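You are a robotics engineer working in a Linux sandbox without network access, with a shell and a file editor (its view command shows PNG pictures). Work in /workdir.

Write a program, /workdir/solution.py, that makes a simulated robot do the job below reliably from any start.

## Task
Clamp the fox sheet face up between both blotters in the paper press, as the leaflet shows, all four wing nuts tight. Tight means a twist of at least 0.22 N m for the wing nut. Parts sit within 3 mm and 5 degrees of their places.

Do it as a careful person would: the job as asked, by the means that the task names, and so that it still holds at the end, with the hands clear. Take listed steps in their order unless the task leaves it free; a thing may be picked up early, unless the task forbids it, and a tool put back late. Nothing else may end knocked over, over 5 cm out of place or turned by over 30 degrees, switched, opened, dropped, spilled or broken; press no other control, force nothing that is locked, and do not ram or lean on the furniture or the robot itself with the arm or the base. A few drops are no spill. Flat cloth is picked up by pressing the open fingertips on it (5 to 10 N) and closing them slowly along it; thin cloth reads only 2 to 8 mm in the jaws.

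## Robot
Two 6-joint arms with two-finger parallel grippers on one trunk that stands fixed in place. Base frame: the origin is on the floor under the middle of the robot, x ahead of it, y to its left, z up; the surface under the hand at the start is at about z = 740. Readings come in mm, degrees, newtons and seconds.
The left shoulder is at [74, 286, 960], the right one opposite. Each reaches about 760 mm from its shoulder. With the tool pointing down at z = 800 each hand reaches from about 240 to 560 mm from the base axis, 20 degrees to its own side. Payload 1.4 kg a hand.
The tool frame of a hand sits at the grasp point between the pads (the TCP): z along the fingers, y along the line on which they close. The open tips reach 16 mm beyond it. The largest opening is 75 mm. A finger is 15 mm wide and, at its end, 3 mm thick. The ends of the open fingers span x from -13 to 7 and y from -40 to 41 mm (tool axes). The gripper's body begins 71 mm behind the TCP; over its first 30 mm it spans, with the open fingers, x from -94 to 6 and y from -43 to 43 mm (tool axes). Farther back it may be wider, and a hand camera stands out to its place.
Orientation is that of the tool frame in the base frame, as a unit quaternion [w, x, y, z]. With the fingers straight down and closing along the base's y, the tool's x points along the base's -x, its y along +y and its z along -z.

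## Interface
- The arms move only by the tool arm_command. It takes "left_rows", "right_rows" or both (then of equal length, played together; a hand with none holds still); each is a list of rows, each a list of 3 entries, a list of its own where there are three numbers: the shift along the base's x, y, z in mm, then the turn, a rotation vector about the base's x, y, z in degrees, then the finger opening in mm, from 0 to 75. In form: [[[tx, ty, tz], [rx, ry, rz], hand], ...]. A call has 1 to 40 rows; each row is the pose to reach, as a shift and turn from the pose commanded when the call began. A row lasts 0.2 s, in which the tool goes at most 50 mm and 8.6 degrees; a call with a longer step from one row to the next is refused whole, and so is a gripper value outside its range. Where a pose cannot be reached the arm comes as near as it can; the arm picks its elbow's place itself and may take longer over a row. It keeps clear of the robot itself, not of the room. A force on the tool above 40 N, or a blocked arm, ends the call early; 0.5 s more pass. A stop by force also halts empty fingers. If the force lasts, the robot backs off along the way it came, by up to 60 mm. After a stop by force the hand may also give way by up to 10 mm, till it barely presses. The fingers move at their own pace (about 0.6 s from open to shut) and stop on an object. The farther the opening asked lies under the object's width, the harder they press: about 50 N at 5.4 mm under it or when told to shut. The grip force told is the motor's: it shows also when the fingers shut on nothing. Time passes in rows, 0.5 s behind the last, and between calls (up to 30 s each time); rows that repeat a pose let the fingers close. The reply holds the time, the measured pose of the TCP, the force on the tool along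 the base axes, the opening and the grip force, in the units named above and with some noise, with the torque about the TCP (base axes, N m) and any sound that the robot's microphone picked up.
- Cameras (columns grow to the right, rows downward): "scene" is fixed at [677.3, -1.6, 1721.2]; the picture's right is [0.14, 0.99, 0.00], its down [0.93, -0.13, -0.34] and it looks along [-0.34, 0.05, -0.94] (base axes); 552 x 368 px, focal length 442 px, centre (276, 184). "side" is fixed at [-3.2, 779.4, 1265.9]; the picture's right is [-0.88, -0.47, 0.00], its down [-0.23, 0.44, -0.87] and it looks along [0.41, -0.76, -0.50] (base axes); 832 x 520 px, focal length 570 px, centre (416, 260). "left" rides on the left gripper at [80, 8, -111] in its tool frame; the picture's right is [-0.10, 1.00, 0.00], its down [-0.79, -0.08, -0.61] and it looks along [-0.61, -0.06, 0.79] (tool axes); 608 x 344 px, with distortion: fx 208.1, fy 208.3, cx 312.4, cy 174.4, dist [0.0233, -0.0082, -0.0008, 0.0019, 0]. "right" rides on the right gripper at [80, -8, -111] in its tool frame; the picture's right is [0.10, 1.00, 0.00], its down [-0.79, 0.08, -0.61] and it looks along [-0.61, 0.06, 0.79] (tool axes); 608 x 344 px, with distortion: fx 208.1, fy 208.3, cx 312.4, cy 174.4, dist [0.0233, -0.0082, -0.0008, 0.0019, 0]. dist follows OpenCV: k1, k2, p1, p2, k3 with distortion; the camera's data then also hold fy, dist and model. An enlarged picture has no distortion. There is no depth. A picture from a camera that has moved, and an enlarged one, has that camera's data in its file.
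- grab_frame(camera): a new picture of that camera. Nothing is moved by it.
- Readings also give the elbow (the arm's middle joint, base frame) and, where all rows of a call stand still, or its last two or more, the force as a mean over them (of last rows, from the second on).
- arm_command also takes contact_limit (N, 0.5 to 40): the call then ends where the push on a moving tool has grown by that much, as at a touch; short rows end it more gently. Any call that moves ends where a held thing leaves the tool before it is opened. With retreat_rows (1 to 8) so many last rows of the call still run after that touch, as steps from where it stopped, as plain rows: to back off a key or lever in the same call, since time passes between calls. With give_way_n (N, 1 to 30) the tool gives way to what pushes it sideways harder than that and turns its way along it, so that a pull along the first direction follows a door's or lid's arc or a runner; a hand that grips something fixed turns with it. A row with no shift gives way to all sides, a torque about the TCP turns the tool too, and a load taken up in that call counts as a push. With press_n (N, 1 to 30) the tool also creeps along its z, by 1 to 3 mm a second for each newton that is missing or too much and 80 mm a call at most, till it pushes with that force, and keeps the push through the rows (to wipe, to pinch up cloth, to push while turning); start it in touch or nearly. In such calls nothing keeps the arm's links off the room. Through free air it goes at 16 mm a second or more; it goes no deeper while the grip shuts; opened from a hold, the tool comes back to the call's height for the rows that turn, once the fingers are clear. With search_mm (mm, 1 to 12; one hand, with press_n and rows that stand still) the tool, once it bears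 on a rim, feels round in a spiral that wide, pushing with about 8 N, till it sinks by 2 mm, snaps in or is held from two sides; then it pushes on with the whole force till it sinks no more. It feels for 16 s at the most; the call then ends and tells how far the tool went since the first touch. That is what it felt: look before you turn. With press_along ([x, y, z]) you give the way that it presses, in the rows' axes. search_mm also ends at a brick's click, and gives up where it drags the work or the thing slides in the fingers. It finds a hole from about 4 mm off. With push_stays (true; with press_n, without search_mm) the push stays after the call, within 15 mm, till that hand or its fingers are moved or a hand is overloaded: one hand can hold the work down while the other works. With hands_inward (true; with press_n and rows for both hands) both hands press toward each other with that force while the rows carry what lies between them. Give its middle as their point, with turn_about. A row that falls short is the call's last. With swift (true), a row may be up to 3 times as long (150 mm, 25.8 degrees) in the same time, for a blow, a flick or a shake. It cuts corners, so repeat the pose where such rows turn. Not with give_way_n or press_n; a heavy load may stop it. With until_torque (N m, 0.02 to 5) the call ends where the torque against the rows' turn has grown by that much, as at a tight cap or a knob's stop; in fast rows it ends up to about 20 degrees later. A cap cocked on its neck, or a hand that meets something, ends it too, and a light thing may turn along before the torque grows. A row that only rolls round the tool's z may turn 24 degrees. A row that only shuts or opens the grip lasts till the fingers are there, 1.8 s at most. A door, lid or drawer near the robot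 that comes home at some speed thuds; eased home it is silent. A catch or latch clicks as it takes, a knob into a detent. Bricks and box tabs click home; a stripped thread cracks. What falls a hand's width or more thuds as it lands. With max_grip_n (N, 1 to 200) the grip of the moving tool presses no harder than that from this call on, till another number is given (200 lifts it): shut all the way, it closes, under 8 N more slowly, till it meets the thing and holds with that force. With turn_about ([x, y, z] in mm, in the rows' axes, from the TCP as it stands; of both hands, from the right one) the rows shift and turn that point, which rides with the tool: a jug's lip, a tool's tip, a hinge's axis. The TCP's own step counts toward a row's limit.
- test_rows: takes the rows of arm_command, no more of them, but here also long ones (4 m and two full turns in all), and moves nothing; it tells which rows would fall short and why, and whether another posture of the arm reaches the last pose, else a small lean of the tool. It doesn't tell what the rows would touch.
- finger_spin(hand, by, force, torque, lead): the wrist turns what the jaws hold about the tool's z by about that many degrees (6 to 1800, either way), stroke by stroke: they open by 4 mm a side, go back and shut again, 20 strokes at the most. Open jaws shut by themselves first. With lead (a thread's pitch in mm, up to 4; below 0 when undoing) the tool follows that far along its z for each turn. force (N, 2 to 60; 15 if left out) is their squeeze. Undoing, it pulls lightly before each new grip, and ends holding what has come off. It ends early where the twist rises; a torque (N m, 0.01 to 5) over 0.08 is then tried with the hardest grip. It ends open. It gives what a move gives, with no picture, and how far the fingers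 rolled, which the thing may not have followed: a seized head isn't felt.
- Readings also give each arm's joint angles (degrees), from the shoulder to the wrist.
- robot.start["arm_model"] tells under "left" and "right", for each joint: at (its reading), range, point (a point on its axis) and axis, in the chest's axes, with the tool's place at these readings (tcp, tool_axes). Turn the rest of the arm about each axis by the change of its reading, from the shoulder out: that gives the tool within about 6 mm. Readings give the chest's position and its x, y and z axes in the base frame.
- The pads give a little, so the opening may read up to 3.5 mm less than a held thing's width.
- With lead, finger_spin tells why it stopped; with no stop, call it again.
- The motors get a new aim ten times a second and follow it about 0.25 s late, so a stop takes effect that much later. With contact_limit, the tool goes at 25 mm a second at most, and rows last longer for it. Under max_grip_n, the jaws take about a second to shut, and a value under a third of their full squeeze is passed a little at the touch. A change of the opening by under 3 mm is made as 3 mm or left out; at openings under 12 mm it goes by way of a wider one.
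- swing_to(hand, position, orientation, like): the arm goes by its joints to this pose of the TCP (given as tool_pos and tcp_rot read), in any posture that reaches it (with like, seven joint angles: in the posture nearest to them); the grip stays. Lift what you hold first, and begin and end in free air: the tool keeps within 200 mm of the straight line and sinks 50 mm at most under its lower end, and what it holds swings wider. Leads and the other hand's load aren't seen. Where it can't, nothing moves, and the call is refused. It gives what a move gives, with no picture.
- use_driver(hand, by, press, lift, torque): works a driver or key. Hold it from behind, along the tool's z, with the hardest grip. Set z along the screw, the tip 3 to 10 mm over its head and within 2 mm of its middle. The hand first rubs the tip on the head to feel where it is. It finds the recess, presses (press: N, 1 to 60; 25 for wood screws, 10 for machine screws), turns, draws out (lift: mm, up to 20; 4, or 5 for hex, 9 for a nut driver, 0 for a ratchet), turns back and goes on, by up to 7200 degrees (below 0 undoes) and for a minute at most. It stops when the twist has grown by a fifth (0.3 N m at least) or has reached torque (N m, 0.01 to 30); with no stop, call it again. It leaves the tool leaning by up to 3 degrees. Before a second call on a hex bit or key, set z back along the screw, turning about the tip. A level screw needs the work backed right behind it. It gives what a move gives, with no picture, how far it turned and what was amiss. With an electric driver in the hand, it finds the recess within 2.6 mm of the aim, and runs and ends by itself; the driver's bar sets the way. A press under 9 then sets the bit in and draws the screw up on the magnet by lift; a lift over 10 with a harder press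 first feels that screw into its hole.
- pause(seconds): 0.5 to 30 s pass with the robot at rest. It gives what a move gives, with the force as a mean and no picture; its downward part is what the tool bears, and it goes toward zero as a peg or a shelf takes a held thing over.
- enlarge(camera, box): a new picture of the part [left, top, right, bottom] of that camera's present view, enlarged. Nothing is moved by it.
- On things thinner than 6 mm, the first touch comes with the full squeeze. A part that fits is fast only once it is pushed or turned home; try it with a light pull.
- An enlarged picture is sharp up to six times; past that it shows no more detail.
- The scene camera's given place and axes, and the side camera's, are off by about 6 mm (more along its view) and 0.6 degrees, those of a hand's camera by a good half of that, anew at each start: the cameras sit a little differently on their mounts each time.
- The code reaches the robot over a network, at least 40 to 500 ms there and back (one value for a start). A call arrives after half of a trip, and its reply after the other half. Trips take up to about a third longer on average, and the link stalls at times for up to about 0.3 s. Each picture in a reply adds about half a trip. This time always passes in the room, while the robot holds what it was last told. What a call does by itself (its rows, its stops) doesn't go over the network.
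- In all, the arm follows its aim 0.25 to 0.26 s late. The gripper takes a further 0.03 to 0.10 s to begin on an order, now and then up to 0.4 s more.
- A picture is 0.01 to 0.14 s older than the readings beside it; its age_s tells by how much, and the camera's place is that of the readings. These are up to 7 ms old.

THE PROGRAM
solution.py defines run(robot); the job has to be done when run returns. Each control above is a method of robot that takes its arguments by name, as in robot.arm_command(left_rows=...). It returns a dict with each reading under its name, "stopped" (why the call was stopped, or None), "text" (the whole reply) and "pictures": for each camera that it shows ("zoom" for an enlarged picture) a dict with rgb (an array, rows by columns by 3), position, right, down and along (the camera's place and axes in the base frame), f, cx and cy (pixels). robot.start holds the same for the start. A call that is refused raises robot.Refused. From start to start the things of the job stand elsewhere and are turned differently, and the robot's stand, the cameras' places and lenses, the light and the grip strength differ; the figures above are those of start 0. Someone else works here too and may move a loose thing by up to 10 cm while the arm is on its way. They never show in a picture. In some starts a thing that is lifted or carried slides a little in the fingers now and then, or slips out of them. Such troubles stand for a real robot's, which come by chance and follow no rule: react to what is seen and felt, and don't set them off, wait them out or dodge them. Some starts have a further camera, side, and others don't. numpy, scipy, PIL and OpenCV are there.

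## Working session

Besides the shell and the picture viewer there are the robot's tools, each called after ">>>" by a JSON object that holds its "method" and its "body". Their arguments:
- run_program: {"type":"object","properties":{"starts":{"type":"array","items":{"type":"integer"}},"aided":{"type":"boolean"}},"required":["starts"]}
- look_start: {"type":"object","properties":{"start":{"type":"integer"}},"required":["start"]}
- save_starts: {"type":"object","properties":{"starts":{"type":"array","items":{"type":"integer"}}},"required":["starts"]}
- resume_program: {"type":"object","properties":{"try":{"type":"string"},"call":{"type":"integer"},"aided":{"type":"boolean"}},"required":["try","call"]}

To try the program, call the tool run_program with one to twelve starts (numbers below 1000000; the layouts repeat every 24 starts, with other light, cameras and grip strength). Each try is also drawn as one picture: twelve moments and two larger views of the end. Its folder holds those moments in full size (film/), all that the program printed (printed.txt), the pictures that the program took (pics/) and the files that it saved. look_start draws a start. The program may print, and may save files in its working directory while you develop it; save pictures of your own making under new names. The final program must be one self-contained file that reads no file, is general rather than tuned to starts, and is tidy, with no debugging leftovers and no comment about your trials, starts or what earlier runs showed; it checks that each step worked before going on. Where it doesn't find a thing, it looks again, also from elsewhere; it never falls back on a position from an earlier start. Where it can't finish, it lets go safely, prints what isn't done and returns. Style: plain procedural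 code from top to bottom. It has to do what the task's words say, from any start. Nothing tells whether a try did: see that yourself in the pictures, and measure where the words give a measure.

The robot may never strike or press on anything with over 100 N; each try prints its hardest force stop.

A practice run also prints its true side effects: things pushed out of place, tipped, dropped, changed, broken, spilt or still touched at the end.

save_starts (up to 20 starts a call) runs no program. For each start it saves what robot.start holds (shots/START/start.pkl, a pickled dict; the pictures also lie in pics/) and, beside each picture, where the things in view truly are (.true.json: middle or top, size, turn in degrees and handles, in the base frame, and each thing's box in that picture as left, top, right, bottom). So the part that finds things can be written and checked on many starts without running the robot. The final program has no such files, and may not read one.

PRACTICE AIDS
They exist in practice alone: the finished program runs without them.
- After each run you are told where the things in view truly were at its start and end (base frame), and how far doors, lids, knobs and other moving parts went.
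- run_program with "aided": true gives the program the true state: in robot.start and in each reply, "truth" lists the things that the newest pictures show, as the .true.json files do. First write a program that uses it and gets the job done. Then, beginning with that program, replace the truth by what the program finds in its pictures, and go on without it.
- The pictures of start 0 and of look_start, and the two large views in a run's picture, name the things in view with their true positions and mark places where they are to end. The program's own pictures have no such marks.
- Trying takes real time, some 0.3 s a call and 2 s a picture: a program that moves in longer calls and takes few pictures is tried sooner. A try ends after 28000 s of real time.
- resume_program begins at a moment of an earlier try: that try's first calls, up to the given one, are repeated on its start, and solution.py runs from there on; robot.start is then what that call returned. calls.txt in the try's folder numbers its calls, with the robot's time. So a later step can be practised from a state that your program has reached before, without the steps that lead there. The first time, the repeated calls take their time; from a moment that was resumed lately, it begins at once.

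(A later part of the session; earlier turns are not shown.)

```bash
cd /workdir && cat src/e_survey.py src/f_cal.py
```

```text
# ---------------------------------------------------------------- finding the things

MAP = np.stack(np.meshgrid(np.arange(180, 820, 2.0), np.arange(-600, 820, 2.0), indexing="ij"), -1)
# Where the sheets stand in their rack, in the order in which they are laid.
SLOTS = [(BLOTTER, 2, 67), (FOX, 49, 57.5), (BLOTTER, -48, 67)]


def new_part(kind, T, state="loose"):
    return SimpleNamespace(kind=kind, T=T, state=state, offset=np.zeros(3))


def box_of(part):
    return part.T @ flat(*part.kind.middle), part.kind.half


def stud_foot(i):
    return apply(job.base, STUDS[i])


def obstacles():
    """Boxes (pose, half sizes) round everything that the arms must keep clear of."""
    if not job.surveyed:
        return {"unknown": (flat(750, 0, 750), (500, 1200, 130))}
    boxes = {"trunk": (np.eye(4), TRUNK),
             "table": (job.board @ flat(200, 0, -58), (410, 1200, 50)),
             "board": (job.board @ flat(0, 0, -20), (*BOARD, 20)),
             "leaflet": (job.board @ pose(rot(Y, 31), [255, 60, 120]), (6, 270, 165)),
             "shirts": (job.board @ flat(100, -850, 40), (250, 380, 60)),
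             "base": (job.base @ flat(0, 0, -11), (*PRESS, 11)),
             "rack": (job.rack @ flat(0, 0, 14), (50, 70, 14))}
    for i, stud in enumerate(STUDS):
        boxes["stud%d" % i] = (job.base @ flat(*stud + STUD_HEIGHT / 2 * Z), (4, 4, STUD_HEIGHT / 2))
    if job.plate.state != "held":
        boxes["plate"] = (job.plate.T @ flat(0, 0, PLATE_THICK / 2), (*PRESS, PLATE_THICK / 2))
        boxes["handle"] = (job.plate.T @ flat(0, 0, HANDLE_TOP / 2), (*HANDLE, HANDLE_TOP / 2))
    for part in job.sheets + job.washers + job.nuts:
        if part.state != "held":
            boxes[name_of(part)] = box_of(part)
    return boxes


def name_of(part):
    return "handle" if part is job.plate else "part%d" % id(part)


def map_points(z):
    return np.dstack([MAP, np.full(MAP.shape[:2], z)])


def top_down(view, z):
    """The view drawn as a map of the level z, and which of the map's cells it shows."""
    return sample(view.image, project(view, map_points(z))), in_sight(view, map_points(z))


def masked_mean(values, mask, kernel):
    total, weight = (cv2.filter2D(a.astype("f4"), -1, kernel.astype("f4"), borderType=cv2.BORDER_CONSTANT)
                     for a in (values * mask, mask))
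    return total / np.maximum(weight, 0.5 * kernel.sum())


def peaks(score, apart, count):
    """Map cells of the highest scores, at least so many mm apart."""
    score, cells = score.copy(), []
    for _ in range(count):
        cell = np.unravel_index(score.argmax(), score.shape)
        if score[cell] > 0:
            cells.append(cell)
        score[np.linalg.norm(MAP - MAP[cell], axis=2) < apart] = 0
    return cells


def rectangles(evidence, half, z, yaws, allowed, count):
    """Poses of the rectangles that best match a map of evidence for (1) and against (-1) them."""
    reach = 2 * int(np.hypot(*half) / 2) + 20
    offsets = np.stack(np.meshgrid(*[np.arange(-reach, reach + 1, 2.0)] * 2, indexing="ij"), -1)
    scores = []
    for yaw in yaws:
        beyond = (np.abs(offsets @ rot(Z, yaw)[:2, :2]) - half).max(-1)
        kernel = np.where(beyond < 0, 1, -1.0 * (beyond < 18)).astype("f4")
        scores.append(cv2.filter2D(evidence.astype("f4"), -1, kernel, borderType=cv2.BORDER_CONSTANT))
    scores = np.array(scores)
    return [flat(*MAP[cell], z, yaws[scores[:, cell[0], cell[1]].argmax()])
            for cell in peaks(scores.max(0) * allowed, 150, count)]


def over_board(points, margin):
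    return (np.abs(apply(inv(job.board), points)[..., :2]) < np.add(BOARD, margin)).all(-1)


def find_board(view):
    image, shown = top_down(view, BOARD_Z)
    bare = shown & (woody(image) < 0.2) & (bluish(image) < 0.2) & (image[..., 1] > 30)
    near = (np.abs(MAP - [490, 100]) < [200, 350]).all(-1)
    table, board = np.percentile(greenness(image)[bare & near], [15, 85])
    evidence = (2 * ramp(greenness(image), table, board) - 1) * bare
    boards = rectangles(evidence, BOARD, BOARD_Z, np.arange(-8, 8.1, 1), near, 1)
    if not boards:
        raise Trouble("the drawing board was not found")
    rim = [along_sides(corners(BOARD), 40) + (green_inside,)]
    job.board = fit(view, boards[0], rim, [10, 10, 0.01, 0.01, 0.01, 2], [6, 4, 2])[0]


def wooden_rectangles(view):
    image, shown = top_down(view, 762)
    wood = np.maximum(woody(image), bluish(image) * (job.sheets[0].state == "laid"))
    evidence = (2 * wood - 1) * shown * (apply(inv(job.board), map_points(762))[..., 0] > -BOARD[0] - 25)
    return rectangles(evidence, PRESS, 762, np.arange(0, 180, 5), over_board(map_points(762), 60), 3)


def whole_board(margin):
    return apply(job.board, corners(np.add(BOARD, margin)))


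def locate_base(view, guess, reach):
    return locate(view, BASE, swivelled(guess, (0, -4, 4)), reach, [30, 30, 30, 5, 5, 5])


def locate_plate(view, guess, reach):
    """The plate as it lies like the guess, or tilted from that where this fits clearly better."""
    kind = COVERED_PLATE if job.closed else PLATE
    guesses = nudged(best_overlaps(view, kind, swivelled(guess, (0, -4, 4, -8, 8)), reach)[0])
    level, level_fit = best_fit(view, kind, guesses, 5, [30, 30, 3, 0.3, 0.3, 5], 0.94)
    tilted, tilted_fit = best_fit(view, kind, [level] + guesses, 5, [30, 30, 4, 3, 3, 5], max(0.85, level_fit - 0.02))
    return (tilted, tilted_fit) if tilted_fit > level_fit + 0.03 else (level, level_fit)


def find_base(view):
    """The base by the outline on its top; once its height is known, also by its rim, as sheets may hide that outline."""
    for T in wooden_rectangles(view):
        close, T = scene_view(apply(T, corners(PRESS)), 35), levelled(T, BASE_Z)
        if job.base is None:
            base, found = locate_base(close, T, 30)
        else:
            base, found = locate(close, RIMMED_BASE, swivelled(T, (0, -4, 4)), 30, [30, 30, 0.02, 0.02, 0.02, 5])
        show("base", close, T[:3, 3], found)  # DEV
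        if found > 0.6:
            return base
    return None


def find_plate(view):
    """The plate on the board or, once it is laid, on the press; it is first sought where it was last."""
    laid, best = job.plate.state == "laid", (None, 0.6)
    guesses = [T @ flat(0, 0, 0, turn) for T in wooden_rectangles(view) for turn in (0, 90)]
    for T in guesses if job.plate.T is None else [job.plate.T] + guesses:
        if best[1] < 0.8 and (laid or np.linalg.norm((T - job.base)[:2, 3]) > 120):
            close = scene_view(apply(T, corners(PRESS)), 35)
            plate, found = locate_plate(close, levelled(T, job.plate.T[2, 3] if laid else BOARD_Z), 30)
            show("plate", close, T[:3, 3], found)  # DEV
            best = (plate, found) if found > best[1] else best
    return best[0]


def slot_pose(rack, index):
    kind, y, z = SLOTS[index]
    return rack @ pose(rot(X, 2 if kind is FOX else -2) @ np.c_[-X, Z, Y], [0, y, z])


def find_rack(view):
    """Finds the rack by the blotters that stand in it; returns its pose or None."""
    standing = [i for i in (0, 2) if job.sheets[i].state == "racked"]
    blotters = make_kind([apply(slot_pose(np.eye(4), i), BLOTTER.body[0]) for i in standing], bluish, blue_inside, 5)
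    image, shown = top_down(view, 830)
    allowed = shown & over_board(map_points(830), 30) & (box_distance(job.base, (*PRESS, 99), map_points(830)) > 30)
    for cell in peaks(cv2.GaussianBlur((bluish(image) * allowed).astype("f4"), (0, 0), 20), 100, 2):
        guesses = [flat(*MAP[cell], BOARD_Z, yaw) @ flat(*-blotters.middle * [1, 1, 0]) for yaw in range(-24, 25, 4)]
        close = scene_view(apply(guesses[6], np.vstack(blotters.body)), 45)
        rack, found = locate(close, blotters, guesses, 45, [30, 30, 2, 1, 1, 5])
        show("rack", close, rack[:3, 3], heading(rack[:3, 0]), found)  # DEV
        if found > 0.35:
            return levelled(rack, BOARD_Z)
    return None


def hidden_by_things(view, z, on_plate):
    """Which cells of the map of the level z are covered by the large things or hidden behind them."""
    bodies = [apply(job.plate.T, PLATE.body[1]), apply(job.rack, block((70, 70), 0, 28))]
    bodies += [apply(sheet.T, sheet.kind.body[0]) for sheet in job.sheets if sheet.state == "racked"]
    bodies += [apply(job.base, cylinder(20, 0, 45) + stud) for stud in STUDS]
    bodies += [] if on_plate else [apply(job.base, BASE.body[0]), apply(job.plate.T, PLATE.body[0])]
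    mask = np.zeros(view.image.shape[:2], "u1")
    for body in bodies + view.screens:
        if apply(inv(view.T), body)[:, 2].min() > 20:
            cv2.fillConvexPoly(mask, cv2.convexHull(project(view, body).astype("i4")), 1)
    return sample(mask.astype("f4"), project(view, map_points(z))) > 0.1


def over_plate(points):
    return (np.abs(apply(inv(job.plate.T), points)[..., :2]) < PRESS).all(-1)


def floor_at(points, margin=0):
    """The height of what bears things at these points, with the board grown by the margin."""
    level = np.where(over_board(points, margin), BOARD_Z, TABLE_Z)
    return np.where(over_plate(points), job.plate.T[2, 3] + PLATE_THICK, level)


def resting(kind, R, point, level):
    """The pose of a part that is turned as R and rests on the level with its middle over the point."""
    T = pose(R, point - R @ kind.middle)
    return shifted(T, (level - apply(T, np.vstack(kind.body))[:, 2].min()) * Z)


def resting_poses(kind, point):
    """Groups of the ways in which a nut or a washer can lie at this place, the likeliest first."""
    levels = sorted({float(floor_at(point, margin)) for margin in (-14, 14)}, reverse=True)
    if kind is NUT:
        return [[resting(kind, rot(Z, yaw) @ rot(X, -tilt), point, level)
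                 for tilt in tilts for yaw in range(0, 360 if tilt % 180 else 180, 15)]
                for level in levels for tilts in ((0, 90), (121, 180))]
    poses = [resting(kind, np.eye(3), point, level) for level in levels]
    local = apply(inv(job.board), point)
    for axis in np.flatnonzero(np.abs(np.abs(local[:2]) - BOARD) < 14):
        across = np.cross(Z, job.board[:3, axis] * np.sign(local[axis]))
        poses += [pose(rot(across, tilt), [*point[:2], BOARD_Z + 1.5]) for tilt in (22, 40)]
    return [poses, [resting(kind, rot(Z, yaw) @ rot(X, 90), point, level) for level in levels for yaw in range(0, 180, 15)]]


def press_in_front(view, point):
    """The body of the press, if that can hide a part which stands beside it at this point."""
    eye, spot = apply(inv(job.base), [view.T[:3, 3], point])[:, :2]
    beside = np.abs(spot) > PRESS
    if not beside.any() or (beside & (eye * np.sign(spot) > PRESS)).any():
        return []
    return [apply(job.base, block(PRESS, -17, (stack_height(3) + PLATE_THICK) * job.closed))]


def locate_small(view, kind, point, reach, likely=()):
    """The pose of a nut or a washer near the point, and how well it fits both the view and what it rests on.

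    A hand's camera knows its own height less well than the fixed one, so it also goes by the part's apparent size.
    """
    def rated(guess, spread):
        T, found = best_fit(view, kind, [guess], 1 + reach / 6, spread)
        body = apply(T, np.vstack(kind.body))
        sunk, floating = (floor_at(body, -3) - body[:, 2]).max(), (body[:, 2] - floor_at(body, 3)).min()
        return T, found - 0.3 * ramp(max(sunk, floating) - doubt, 0, 4)

    view.screens = view.screens + press_in_front(view, point)
    give = 4 if kind is NUT else 2 if floor_at(point, -14) == floor_at(point, 14) else 10
    doubt, depth, levels = (3, 1.5, [0]) if view.T[2, 3] > 1400 else (18, 5, [0, -10, 10])
    best = (None, -1.0)
    for guesses in [[shifted(T, z * Z)] for T in likely for z in levels] + resting_poses(kind, point):
        for guess in best_overlaps(view, kind, guesses, reach)[:4] + guesses[:1]:
            T, found = rated(guess, [20, 20, depth if tilt_of(guess) < 150 else 1.5, give, give, 15])
            best = (T, found) if found > best[1] + 0.03 else best
            if best[1] > 0.85:
                break
        if best[1] > 0.85:
            break
    else:
        leaning, found = rated(best[0], [20, 20, 2 * depth, 20, 20, 15])
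        best = (leaning, found) if found > best[1] + 0.12 else best
    fit(view, best[0], kind, [0.01] * 6, [2])  # DEV
    return (best[0] @ pose(FLIP, 0 * Z), best[1]) if kind is WASHER and tilt_of(best[0]) > 110 else best


def plainly_seen(sightings):
    return [T for T, found in sightings if found > 0.7]


def find_small(view, look, kind, sightings, on_plate):
    """Adds to the sightings (pose, fit) the nuts or washers that the view shows, each rated by a closer look."""
    z = job.plate.T[2, 3] + PLATE_THICK + 6 if on_plate else BOARD_Z + 6
    image, shown = top_down(view, z)
    shown &= ~hidden_by_things(view, z, on_plate) & (over_plate(map_points(z)) == on_plate)
    radius = np.hypot(*np.mgrid[-30:31:2, -30:31:2])
    inner = 10 if kind is WASHER else 14
    values = kind.likeness(image)
    score = (masked_mean(values, shown, radius < inner)
             - masked_mean(values, shown, (radius > inner + 4) & (radius < inner + 12)))
    if kind is WASHER and not on_plate:
        score *= 1 - ramp(cv2.blur(brassy(image).astype("f4"), (9, 9)), 0.05, 0.2)
    local = apply(inv(job.board), map_points(z))
    allowed = shown & over_board(map_points(z), 130) & (local[..., 0] > -BOARD[0] - 45) & (local[..., 0] < BOARD[0] + 22)
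    for cell in peaks((score - 0.08) * allowed, 20, 14):
        known = plainly_seen(sightings)
        if len(known) >= 4 or any(np.linalg.norm(MAP[cell] - apply(T, kind.middle)[:2]) < 14 for T in known):
            continue
        point = np.r_[MAP[cell], z]
        close = look(point, 35)
        T, found = locate_small(close, kind, point, 14)
        show("small", close, MAP[cell], score[cell], T[:3, 3], tilt_of(T), found)  # DEV
        same = [np.linalg.norm((T - other)[:3, 3]) < 12 for other, _ in sightings]
        if found > max([0.55] + [rival[1] for rival in itertools.compress(sightings, same)]):
            sightings[:] = [sighting for sighting, replaced in zip(sightings, same) if not replaced] + [(T, found)]


def viewpoints():
    """Wide views of the board, each with a way to look closer: from the fixed camera, then from the hands."""
    for _ in range(2):
        yield scene_view(whole_board(100), 0), scene_view
    for arm, y in ((job.arms[0], 430), (job.arms[0], 130), (job.arms[1], -130), (job.arms[1], -330)):
        if not arm.held:
            travel(arm, pose(pointing_down(0, -3), [335, y, 925]), 75)
            yield hand_view(arm, whole_board(100), 0), lambda points, pad: hand_view(arm, points, pad)
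            park(arm)


def search(finder, name):
    """Finds a large thing roughly in one of the wide views, and exactly with the fixed camera."""
    for view, _ in viewpoints():
        for arm in job.arms:
            park(arm)
        T = finder(view)
        if T is not None:
            return T
    raise Trouble("the %s was not found" % name)


def search_small(kind, parts, everywhere):
    """Finds the loose washers or nuts anew; where more are sighted than there can be, the plainest count."""
    parts[:] = [part for part in parts if part.state != "loose"]
    sightings = [(part.T, np.inf) for part in parts]
    for view, look in viewpoints():
        for on_plate in (False, True):
            if len(plainly_seen(sightings)) < 4:
                find_small(view, look, kind, sightings, on_plate)
        if len(plainly_seen(sightings)) >= 4 or not everywhere:
            break
    sightings.sort(key=lambda sighting: -sighting[1])
    parts += [new_part(kind, T) for T, _ in sightings[len(parts):4]]


def press_parts():
    return [part for part in job.sheets + [job.plate] + job.washers + job.nuts if part.state in ("laid", "on")]


def press_is_at(base):
    """Notes a new place of the base and of all that is on it; the base looks the same from both ends."""
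    base = base @ flat(0, 0, 0, 180 * (base[:3, 0] @ job.base[:3, 0] < 0))
    for part in press_parts():
        part.T = base @ inv(job.base) @ part.T
    job.base = base


def level_camera():
    """Finds the board and the base, and corrects the fixed camera so that the base is level and at its height."""
    find_board(scene_view(map_points(BOARD_Z)[::30, ::30], 0))
    base = search(find_base, "press base")
    job.base = levelled(base, BASE_Z)
    job.scene_pose = job.base @ inv(base) @ job.scene_pose
    find_board(scene_view(whole_board(100), 0))


def survey():
    """Finds all the things where they are now."""
    for arm in job.arms:
        park(arm)
    if job.base is None:
        level_camera()
    elif job.plate.state == "laid":
        plate = levelled(search(find_plate, "press"), BASE_Z)
        press_is_at(plate)
    else:
        press_is_at(levelled(search(find_base, "press base"), BASE_Z))
    if job.plate.state == "loose":
        job.plate.T = search(find_plate, "plate")
    if job.sheets[2].state == "racked":
        job.rack = search(find_rack, "rack of sheets")
    for i, sheet in enumerate(job.sheets):
        sheet.T = slot_pose(job.rack, i) if sheet.state == "racked" else sheet.T
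    if job.closed:
        check_studs()
    search_small(WASHER, job.washers, job.plate.state == "laid")
    search_small(NUT, job.nuts, job.plate.state == "laid")
    job.surveyed = True


# ---------------------------------------------------------------- calibration

def finger_edges():
    """The outlines of the fully open fingers as the hand's camera sees them."""
    rim = np.array([[5, 17.8, -35], [5.5, 7.45, -11.4], [5.5, 2.55, 15.5], [5.5, 0, 15.5],
                    [-5.8, -0.2, 16], [-30, 0.5, -11]]) + 37.5 * Y
    P, D = along_sides(rim, 7, closed=False)
    return [(P, D, dark_inside), (P * [1, -1, 1], D * [-1, 1, -1], dark_inside)]


def calibration_poses(arm):
    """A few widely different postures from which the hand's camera sees the press base."""
    options = []
    for distance in (240, 310, 380, 450):
        for yaw, lean, sway in itertools.product(range(-150, 151, 25), (-15, 5, 25), (-30, -15, 0, 15, 30)):
            R = rot(X, sway) @ pointing_down(yaw, lean)
            sight = R @ [-0.45, 0, 0.89]
            T = pose(R, job.base[:3, 3] - distance * sight - R @ arm.mount[:3, 3])
            q, room = joints_for(arm, T)
            if sight[2] < -0.58 and room > 4 and clearance(arm_balls(arm, q, 75)) > 45:
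                options.append((q, T))
        if distance > 300 and len(options) > 20:
            break
    if len(options) < 5:
        raise Trouble("the %s hand cannot look at the press base" % arm.name)
    scale = np.array([1, 1, 1, 1.5, 1.5, 0.6])
    chosen = [min(options, key=lambda o: o[0][5])]
    while len(chosen) < 5:
        chosen.append(max(options, key=lambda o: min(np.linalg.norm((o[0] - c[0]) * scale) for c in chosen)))
    return sorted(chosen, key=lambda o: o[0][5])


def solve_errors(arm, sightings, mounts):
    """Fits the arm's errors to where its camera truly was, and to where that sees the fingertips."""
    tips = np.median([apply(inv(M), [0, 0, 10]) for M in mounts], axis=0) if mounts else None

    def misses(errors):
        arm.errors = errors
        mount = camera_mount(arm)
        terms = [between(true_pose(arm, q, play), camera @ inv(mount)) / ([0.8] * 3 + [0.15] * 3)
                 for q, play, camera in sightings]
        if mounts:
            terms.append((apply(mount, tips) - [0, 0, 10]) / 0.05)
        return np.concatenate(terms + [errors / ERROR_SPREAD])

    result = least_squares(misses, arm.errors, x_scale=ERROR_SPREAD, loss="soft_l1", f_scale=3, ftol=1e-4)
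    arm.errors = result.x
    log("cal", arm.name, len(sightings), len(mounts), result.x, "rms", np.sqrt(np.mean(result.fun ** 2)))  # DEV


def calibrate(arm):
    sightings, mounts = [], []
    fingertips = [[6, 45, 16], [6, -45, 16], [6, 55, -30], [6, -55, -30]]
    for q, T in calibration_poses(arm):
        travel(arm, T if joints_for(arm, T)[1] > 0 else true_pose(arm, q), 75)
        note(job.robot.pause(seconds=0.5))
        view = hand_view(arm, np.vstack([apply(job.base, corners(PRESS)), apply(tool_pose(arm), fingertips)]), 15)
        seen, found = locate_base(view, job.base, 55)
        show("cal", view, found)  # DEV
        if found > 0.5:
            sightings.append((arm.q, arm.play, job.base @ inv(seen) @ view.T))
        view.T, view.screens = arm.mount, []
        guesses = [arm.mount @ inv(mount) for mount in mounts[-1:]]
        guesses += [flat(*shift) for shift in itertools.product((0, 6, -6), (0, 4, -4), (0, 6, -6))]
        seen, found = best_fit(view, finger_edges(), guesses, 5, [6, 6, 6, 0.3, 0.3, 0.3])
        log("tips", between(np.eye(4), seen), found)  # DEV
        if found > 0.7:
            mounts.append(inv(seen) @ arm.mount)
        if len(sightings) == 1:
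            solve_errors(arm, sightings, mounts)
    if len(sightings) < 3 or not mounts:
        raise Trouble("the %s hand's camera could not be calibrated" % arm.name)
    solve_errors(arm, sightings, mounts)
    arm.calibrated = True
```

```bash
cd /workdir && cat src/g_grip.py; sed -n 1,300p src/h_sheets.py
```

```text
# ---------------------------------------------------------------- taking and holding

TIP_CORNERS = np.array([[6.0, 0, 17], [-5.5, 0, 17]])


def tips_round(point, R, level):
    """The tool pose with the very ends of the fingers round the point and down on the level."""
    T = pose(R, point - R @ [0.3 + 4 * -R[2, 0], 0, 13])
    return shifted(T, (level - apply(T, TIP_CORNERS)[:, 2].min()) * Z)


def room_along(arm, poses):
    return min(joints_for(arm, T)[1] for T in poses)


def off_trunk(arm, q, opening):
    """The room between the trunk and a hand that bears down at q, going by the readings as the robot itself does."""
    balls = tool_balls(shifted(forward(arm, q), -10 * Z), opening)
    return (box_distance(np.eye(4), TRUNK, balls[:, :3]) - balls[:, 3]).min()


def off_board_edge(T, ends):
    """The room between the board's edge and the ends of the fingers, where they go down to the table beside it."""
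    tip = apply(T, 17 * Z)
    if tip[2] > BOARD_Z - 2 or over_board(tip, 0):
        return 99
    return (box_distance(*obstacles()["board"], ends[:, :3] - (tip[2] - TABLE_Z) * Z) - ends[:, 3]).min()


def room_for(arm, T, opening, skip, load=None, lift=45):
    """How much room to spare the hand has at T and above it; the fingers' ends may be on the surface."""
    q, room = joints_for(arm, T)
    if room > 1:
        room = min(room, joints_for(arm, shifted(T, lift * Z))[1] + 1)
    if room <= 1:
        return room - 1
    balls = arm_balls(arm, q, opening, load)
    ends = np.linalg.norm(balls[:, :3] - apply(T, 17 * Z), axis=1) < opening / 2 + 22
    floors = ("table", "board", "base", "plate")
    return min(room - 1, clearance(balls[~ends], skip) - 5, 2 * clearance(balls[ends], tuple(skip) + floors) - 3,
               4 * clearance(balls[ends] + [0, 0, 7, 0], skip) - 6, 2 * off_board_edge(T, balls[ends]) - 3,
               off_trunk(arm, q, opening))


def to_floor(part):
    """Takes the arm's own error of height out of the pose in which its camera saw a part."""
    body = apply(part.T, np.vstack(part.kind.body))
    part.T = shifted(part.T, (floor_at(body, -3) - body[:, 2]).max() * Z)


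def look_at(arm, part, reach):
    """Finds a washer or a nut anew with the hand's camera; tells whether it lies about as was thought."""
    view = hand_view(arm, apply(part.T, np.vstack(part.kind.body)), max(reach, 10) + 4)
    T, found = locate_small(view, part.kind, apply(part.T, part.kind.middle), reach, [part.T])
    show("look", view, between(part.T, T), found, guess=part.T)  # DEV
    if found < 0.5:
        raise Trouble("a part is not where it was seen")
    change, part.T = between(part.T, T), T
    same = np.hypot(*change[:2]) < 16 and np.linalg.norm(change[3:]) < 20
    if not same:
        to_floor(part)
    return same


def rise(arm, height, speed=15):
    return glide(arm, shifted(tool_pose(arm), height * Z), speed=speed)


def push(arm, shift, speed=4):
    """Shifts the commanded pose, whatever the tool meets: the soft arm then presses or drags."""
    count = int(np.linalg.norm(shift) / speed) + 1
    return checked(send(arm, [shifted(arm.command, shift * (i + 1) / count) for i in range(count)]))


def bear_down(arm, T, depth=4):
    """Goes straight to T and on downward until the soft arm rests lightly on what is there."""
    checked(glide(arm, T, shifted(T, -depth * Z), speed=7))
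    for _ in range(4):
        before = tool_pose(arm)[2, 3]
        if before > T[2, 3] - depth + 3.5 and arm.force[2] > 2.5:
            return
        push(arm, -3 * Z)
        log("bear", tool_pose(arm)[2, 3] - T[2, 3], arm.force)  # DEV
        if before - tool_pose(arm)[2, 3] < 0.6:
            return


def take_hold(arm, part, width, slack=3.5):
    """Shuts the fingers on a part and notes how it lies in the hand."""
    gap = fingers(arm, 0)
    log("gap", gap, width)  # DEV
    if not width - slack - 1 < gap < width + 1.5:
        raise Trouble("the fingers did not close on the part as they should")
    arm.held, arm.hold, part.state = part, inv(tool_pose(arm)) @ part.T, "held"
    carry(arm, arm.hold)


def carry(arm, hold):
    half = arm.held.kind.half
    step = max(8, half.max() / 4)
    points = box_points(np.maximum(half - 3, 0), step) + arm.held.kind.middle
    arm.hold, arm.load = hold, np.c_[apply(hold, points), np.full(len(points), 3.0)]


def holder_of(part):
    return next(arm for arm in job.arms if arm.held is part)


def let_go(arm, opening, state="loose"):
    fingers(arm, opening)
    if arm.held:
        arm.held.T, arm.held.state = tool_pose(arm) @ arm.hold, state
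    arm.held = arm.hold = arm.load = None


# ---------------------------------------------------------------- sheets

SHEET_OPENING, SHEET_BITE = 26, 28
# The lower finger lets a sheet sink between these openings, until its end is this high over the stack.
EASING_OPENINGS, FINGER_CLEAR = (42, 66), 3.5
# Let go at this tilt, a sheet is neither drawn along by the finger nor pushed away by it.
NEUTRAL_TILT = 36
# The sheets are laid this much short, as they move on a little when they leave the finger.
LAID_SHORT = (1.0, 1.2, 2.3)
# A sheet is slid with the nearly shut fingers, whose lowest corner presses on it; on wood it needs more force.
SLIDING_OPENING, SLIDING_FORCES, HARDEST_SLIDING = 4, (4.0, 1.5, 1.5), 8.0
SLIDING_CORNERS = np.array(list(itertools.product((6.0, -5.5), (5, -5), [16])))
# The joints that slide it, and the friction of the leaning wrist in degrees.
SLIDING_JOINTS, WRIST_DRAG = [1, 3, 4], 1.6
# How far from its middle, on the mean, a sliding sheet rubs on what lies under it.
RUB_RADIUS = 55


def stack_height(count):
    return sum(2 * sheet.kind.half[2] for sheet in job.sheets[:count])


def sheet_places(index):
    """The poses in which the sheet may be laid on the base; a blotter may lie either way up."""
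    kind = job.sheets[index].kind
    return [job.base @ flat(0, 0, stack_height(index) + kind.half[2], yaw) @ pose(rot(Y, flip), LAID_SHORT[index] * Y)
            for yaw in (0, 180) for flip in ((0,) if kind is FOX else (0, 180))]


def propped(place, kind, tilt):
    """The sheet with its far edge at its place and its held edge raised."""
    return turned(place, apply(place, -kind.half[1] * Y), unit(np.cross(place[:3, 1], Z)), tilt)


def sheet_grip(kind, side, lean):
    """The tool in the sheet's axes, holding the middle of its top edge."""
    R = np.c_[side * X, side * Z, -Y] @ rot(Y, -lean)
    return pose(R, (kind.half[1] - SHEET_BITE) * Y - R @ (16 * Z))


def lower_finger(R, opening):
    """From the TCP to the end of the lower finger: the middle of its inner face, and how much lower it reaches."""
    return R @ [0, -np.sign(R[2, 1]) * opening / 2, 16], 3 * abs(R[2, 1]) + 6 * abs(R[2, 0])


def easing_down(place, kind, hold, tilt):
    """The tool pose in which the opened lower finger holds the sheet's edge by its very end, just over the stack."""
    R, up_finger = (propped(place, kind, tilt) @ inv(hold))[:3, :3], propped(place, kind, tilt)[:3, 1]
    tip, under = lower_finger(R, EASING_OPENINGS[1])
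    last = np.degrees((FINGER_CLEAR + under + 7 * up_finger[2]) / (2 * kind.half[1]))
    return pose(R, apply(propped(place, kind, last), kind.half[1] * Y) - 7 * up_finger - tip)


def way_out(T, place):
    return [shifted(T, back * place[:3, 1] + up * Z) for back, up in ((13, 3), (22, 9), (22, 40))]


def plan_laying(arm, index, grip):
    """The rating, the place and the tilt for each way to lay a sheet that is held so."""
    kind, options = job.sheets[index].kind, []
    skip = [name_of(other) for other in job.sheets[:index + 1]]
    for place in sheet_places(index):
        for tilt in sorted(range(28, 70, 4), key=lambda tilt: abs(tilt - NEUTRAL_TILT)):
            held = propped(place, kind, tilt) @ grip
            low = easing_down(place, kind, inv(grip), tilt)
            poses = [low] + way_out(low, place)
            room = room_along(arm, [held, shifted(held, 30 * Z)] + poses)
            if (room > 2 and posture_ok(arm, held, 4, 8, skip)
                    and all(posture_ok(arm, T, 72, 7, skip + ["base"]) for T in poses)):
                options.append((min(room, 8) - abs(tilt - NEUTRAL_TILT), place, tilt))
                break
    return options


def plan_sheet(index):
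    """The arm and the grip that lay this sheet best, with room to spare."""
    sheet, options = job.sheets[index], []
    skip = [name_of(other) for other in job.sheets[:index + 1]]
    for arm, side, lean in itertools.product(job.arms, (1, -1), (-12, 0, 12, 24, 36)):
        grip = sheet_grip(sheet.kind, side, lean)
        room = room_along(arm, [sheet.T @ grip, shifted(sheet.T @ grip, 50 * Z)])
        if room > 2 and posture_ok(arm, sheet.T @ grip, SHEET_OPENING, 6, skip):
            options += [(rating + min(room - 8, 0) - abs(lean) / 4 - 2 * arm.side + whim(), arm, grip)
                        for rating, _, _ in plan_laying(arm, index, grip)]
    if not options:
        raise Trouble("no hand can bring the sheet to the press")
    return max(options, key=lambda o: o[0])[1:]


def take_sheet(arm, sheet, grip):
    above = shifted(sheet.T @ grip, 50 * Z)
    beside = shifted(above, 55 * sheet.T[:3, 2])
    travel(arm, beside if posture_ok(arm, beside, SHEET_OPENING, 10) else above, SHEET_OPENING)
    view = hand_view(arm, apply(sheet.T, sheet.kind.body[0]), 15)
    view.screens.append(apply(sheet.T, block((56, 18), 0, 12) - (sheet.kind.half[1] - 9) * Y))
    guesses = [shifted(sheet.T, aside * sheet.T[:3, 2]) for aside in (0, 5, -5, 10, -10)]
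    T, found = best_fit(view, sheet.kind, guesses, 5, [6, 6, 2, 1, 0.7, 3])
    show("sheet", view, between(sheet.T, T), found)  # DEV
    if found < 0.4:
        raise Trouble("a sheet is not where it was seen")
    sheet.T = T
    checked(glide(arm, shifted(T @ grip, 50 * Z), shifted(T @ grip, 38 * Z)))
    settle(arm, shifted(T @ grip, 38 * Z), 2.5)
    checked(glide(arm, T @ grip, speed=10))
    settle(arm, T @ grip, 1.2)
    take_hold(arm, sheet, 2 * sheet.kind.half[2])
    checked(rise(arm, 50, 12))


def see_held_sheet(arm):
    """Measures over the base how the sheet lies in the hand, and tells how far it has slid.

    Along its line of sight the camera tells little. A sheet that is missed time and again has fallen.
    """
    sheet, expected, pinch = arm.held, tool_pose(arm) @ arm.hold, apply(tool_pose(arm), 10 * Z)
    near, far = [(0, y, 0) for y in (0, -8, -16)], itertools.product(range(-42, 43, 12), (0, -10, -20), range(-20, 21, 10))
    for pad, slips, enough in ((25, near, 0.6), (70, far, 0.45)):
        view = scene_view(apply(expected, sheet.kind.body[0]), pad)
        guesses = [turned(expected @ flat(x, y, 0), pinch, expected[:3, 2], turn) for x, y, turn in slips]
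        T, found = best_fit(view, sheet.kind, guesses, 6, [5, 5, 0.02, 1, 1, 3])
        show("held", view, between(expected, T), found)  # DEV
        if found > enough:
            sight = unit(T[:3, 3] - view.T[:3, 3])
            off_plane = (T[:3, 3] - expected[:3, 3]) @ expected[:3, 2]
            carry(arm, inv(tool_pose(arm)) @ shifted(T, -0.7 * sight * off_plane / (sight @ expected[:3, 2])))
            return np.linalg.norm(between(expected, tool_pose(arm) @ arm.hold))
    if job.setbacks > 1 and progress() <= job.reached:
        let_go(arm, SHEET_OPENING, "laid")
        sheet.T = job.base @ flat(0, 0, stack_height(job.stacked + 1))
    raise Trouble("the sheet is not in the hand as it was")


def check_base():
    """Makes sure with the fixed camera that the base, as far as it shows, still stands where it did."""
    view = scene_view(apply(job.base, corners(PRESS)), 15)
    view.screens += [apply(tool_pose(arm) @ arm.hold, arm.held.kind.body[0]) for arm in job.arms if arm.held]
    T, found = fit(view, job.base, RIMMED_BASE, [3, 3, 0.02, 0.02, 0.02, 1], [8, 5, 3])
    show("base", view, between(job.base, T), found)  # DEV
    if found < 0.25 or np.linalg.norm(between(job.base, T)) > (3.5 if found < 0.6 else 1.5):
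        raise Trouble("the base is not where it was")


def height_error(arm):
    """How much higher the fingertips are than the arm's model says, going by the base in the hand's camera."""
    view, tip = hand_view(arm, apply(job.base, corners(PRESS)), 10), apply(tool_pose(arm), 16 * Z)
    view.screens.append(apply(tool_pose(arm) @ arm.hold, arm.held.kind.body[0]))
    guesses = [shifted(job.base, 6 * way) for way in (0 * Z, Z, -Z, X, -X, Y, -Y)]
    seen, found = best_fit(view, RIMMED_BASE, guesses, 6, [6, 6, 6, 1.5, 1.5, 1.5], 0.75)
    show("drift", view, apply(job.base @ inv(seen), tip) - tip, between(seen, job.base)[3:], found, hold=arm.hold)  # DEV
    return np.clip((apply(job.base @ inv(seen), tip) - tip)[2], -8, 5) if found > 0.4 else -3


def ease_down(arm, place, tilt, error):
    """Lets the held edge sink on the lower finger, the last bit by the opening alone: a falling sheet shifts the others."""
    sheet, low = arm.held, easing_down(place, arm.held.kind, arm.hold, tilt)
    let_go(arm, EASING_OPENINGS[0], "laid")
    sheet.T = place
    checked(glide(arm, low, speed=10))
    above = between(low, tool_pose(arm))[2] + error
    if above > 4.5:
        dip(arm, above - 2)
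        above = between(low, tool_pose(arm))[2] + error
    log("ease", between(low, tool_pose(arm)), above)  # DEV
    fingers(arm, EASING_OPENINGS[1] + 2 * above / abs(low[2, 1]))
    checked(glide(arm, *way_out(tool_pose(arm), place), speed=6))


def lay_sheet(arm, index):
    """Holds the sheet's far edge just over its line, lets the near edge down and draws the finger out."""
    sheet = arm.held
    for _ in range(3):
        options = plan_laying(arm, index, inv(arm.hold))
        if not options:
            raise Trouble("the hand cannot lay the sheet as it holds it")
        _, place, tilt = max(options, key=lambda o: o[0])
        log("PLAN", arm.name, tilt, inv(arm.hold)[:3, 2])  # DEV
        wanted = propped(place, sheet.kind, tilt)
        travel(arm, shifted(wanted, 30 * Z) @ inv(arm.hold))
        if see_held_sheet(arm) < 15:
            break
    check_base()
    T = shifted(wanted, 11 * Z) @ inv(arm.hold)
    checked(glide(arm, T, speed=10))
    settle(arm, T, 1.2, 3)
    error = height_error(arm)
    see_held_sheet(arm)
    checked(glide(arm, shifted(wanted, (2.5 - max(0, error)) * Z) @ inv(arm.hold), speed=4))
    log("touch", between(wanted, tool_pose(arm) @ arm.hold), arm.force)  # DEV
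    ease_down(arm, place, tilt, error)
    park(arm)


def rough_offset(view, index):
    """About where a laid blotter is, by the blue that it shows; blue over the lower one's margin tells nothing."""
    image, shown = top_down(view, BASE_Z)
    if index:
        lower, fox = (box_distance(sheet.T, (*sheet.kind.half[:2], 99), map_points(BASE_Z)) for sheet in job.sheets[:2])
        shown &= (lower > 1) | (fox < -1)
    yaws, near = heading(job.base[:3, 0]) + np.arange(-24, 25, 2), np.linalg.norm(MAP - job.base[:2, 3], axis=2) < 80
    for T in rectangles((2 * bluish(image) - 1) * shown, BLOTTER.half[:2], BASE_Z, yaws, near, 1):
        T = inv(job.base) @ T
        return np.r_[T[:2, 3], heading(T[:3, 0])]
    raise Trouble("a sheet is not on the base")


def without_wood(view):
    """The view with the base's wood, its shades and its outline evenly light, and with what is blue dark."""
    wood = sample(view.image, project(view, apply(job.base, along_sides(corners(np.subtract(PRESS, 6)), 20)[0])))
    blue = view.image[..., 2:] - view.image[..., :1] * np.percentile(wood[:, 2] / (wood[:, 0] + 1), 35)
    return SimpleNamespace(**{**vars(view), "image": np.clip(120 - blue, 0, 120).repeat(3, 2).astype("f4")})


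def see_laid(index, afresh):
    """Measures a laid sheet's offset from its place (shift and turn in the base's axes); tells whether it was seen.

    The upper blotter shows a clear edge only where it juts over the lower one, elsewhere a faint shade.
    """
    sheet = job.sheets[index]
    level = job.base @ flat(0, 0, stack_height(index + 1) - sheet.kind.half[2])
    view = scene_view(apply(level, corners(sheet.kind.half)), 35)
    reach = 24 if afresh and sheet.kind is FOX else 7
    if afresh and sheet.kind is BLOTTER:
        sheet.offset = rough_offset(view, index)
        log("rough", sheet.offset)  # DEV
    P, D = along_sides(corners(sheet.kind.half), 30)
    normals = np.cross(D, Z)
    levers = np.c_[normals[:, :2], np.radians(np.cross(P, normals)[:, 2])]
    shown = in_sight(view, apply(level, P)) & uncovered(view.T[:3, 3], apply(level, P), view.screens, 4)

    def seen(view, rule):
        expected, span = level @ flat(*sheet.offset[:2], 0, sheet.offset[2]), reach * pixels_per_mm(view, level)
        spots, _, strength = find_edges(view, expected, P, D, rule, span)
        job.last_fit = view, spots, strength * shown, strength * shown  # DEV
        jut = ((apply(inv(level), back_project(view, spots, level[2, 3])) - P) * normals).sum(1)
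        return jut, strength * shown / max(shown.sum(), 40)

    clear_jut, clear = seen(view, blue_outside) if sheet.kind is FOX else seen(without_wood(view), dark_inside)
    faint_jut, faint = seen(view, shaded_outside) if index == 2 else (0, 0 * clear)
    beneath = levers @ job.sheets[0].offset if index == 2 else -99
    best = sheet.offset
    for step, count in ((1, reach), (0.15, 8)):
        shifts = np.arange(-count, count + 1) * step
        trials = best + np.array(list(itertools.product(shifts, shifts, np.arange(-8, 9) * step * 0.6)))
        juts = trials @ levers.T
        score = (np.exp(-((np.maximum(juts, beneath) - clear_jut) / (0.6 + step)) ** 2 / 2) @ clear
                 + (np.exp(-((juts - faint_jut) / (0.6 + step)) ** 2 / 2) * (juts < beneath - 1)) @ faint / 2)
        best = trials[np.argmax(score - 0.002 * np.linalg.norm(trials - sheet.offset, axis=1))]
    show("laid", view, index, best, score.max(), shown.sum())  # DEV
    if score.max() > 0.3:
        sheet.offset, sheet.T = best, level @ flat(*best[:2], 0, best[2])
    return score.max() > 0.3


def sheet_offset(index):
    check_base()
    if not see_laid(index, True):
        raise Trouble("a sheet is not on the base")
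    return job.sheets[index].offset


def amiss(offset):
    """The shift of a sheet with this offset, and as much of its turn, in radians, as is worth correcting."""
    return offset * [1, 1, 0], np.radians(offset[2] - np.clip(offset[2], -1.5, 1.5))


def way_home(offset, spot):
    """The shift that takes a spot of a sheet with this offset to where the spot belongs."""
    shift, turn = amiss(offset)
    return -shift - turn * np.cross(Z, spot)


def left_askew(offset, spot):
    """How many mm the sheet is still out of place, by its turn about the spot, when that spot is drawn home."""
    shift, turn = amiss(offset)
    return abs(RUB_RADIUS ** 2 * turn - np.cross(spot, shift)[2]) / np.hypot(RUB_RADIUS, np.linalg.norm(spot))


def touching_corner(R):
    """From the TCP to the lowest point of the nearly shut fingers."""
    points = SLIDING_CORNERS @ R.T
    return points[points[:, 2] < points[:, 2].min() + 1].mean(0)


def sliding_step(arm, q, corner, shift):
    """The change of the sliding joints that shifts the touching corner so."""
    step = np.zeros(6)
    step[SLIDING_JOINTS] = np.linalg.solve(levers(arm, q + arm.errors[:6], corner)[SLIDING_JOINTS].T, shift)
    return step


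def sliding_room(arm, q, skip):
    """The room that the hand has to spare in this posture, with a wide berth for the studs."""
    T = true_pose(arm, q)
    others = [name for name in obstacles() if not name.startswith("stud")]
    return min(room_for(arm, T, SLIDING_OPENING, skip, lift=25), clearance(tool_balls(T, SLIDING_OPENING), others) - 9)


def sliding_poses(sheet, spot):
    """The rating, the arm and the tool pose of each way to put the fingertips on the spot.
```

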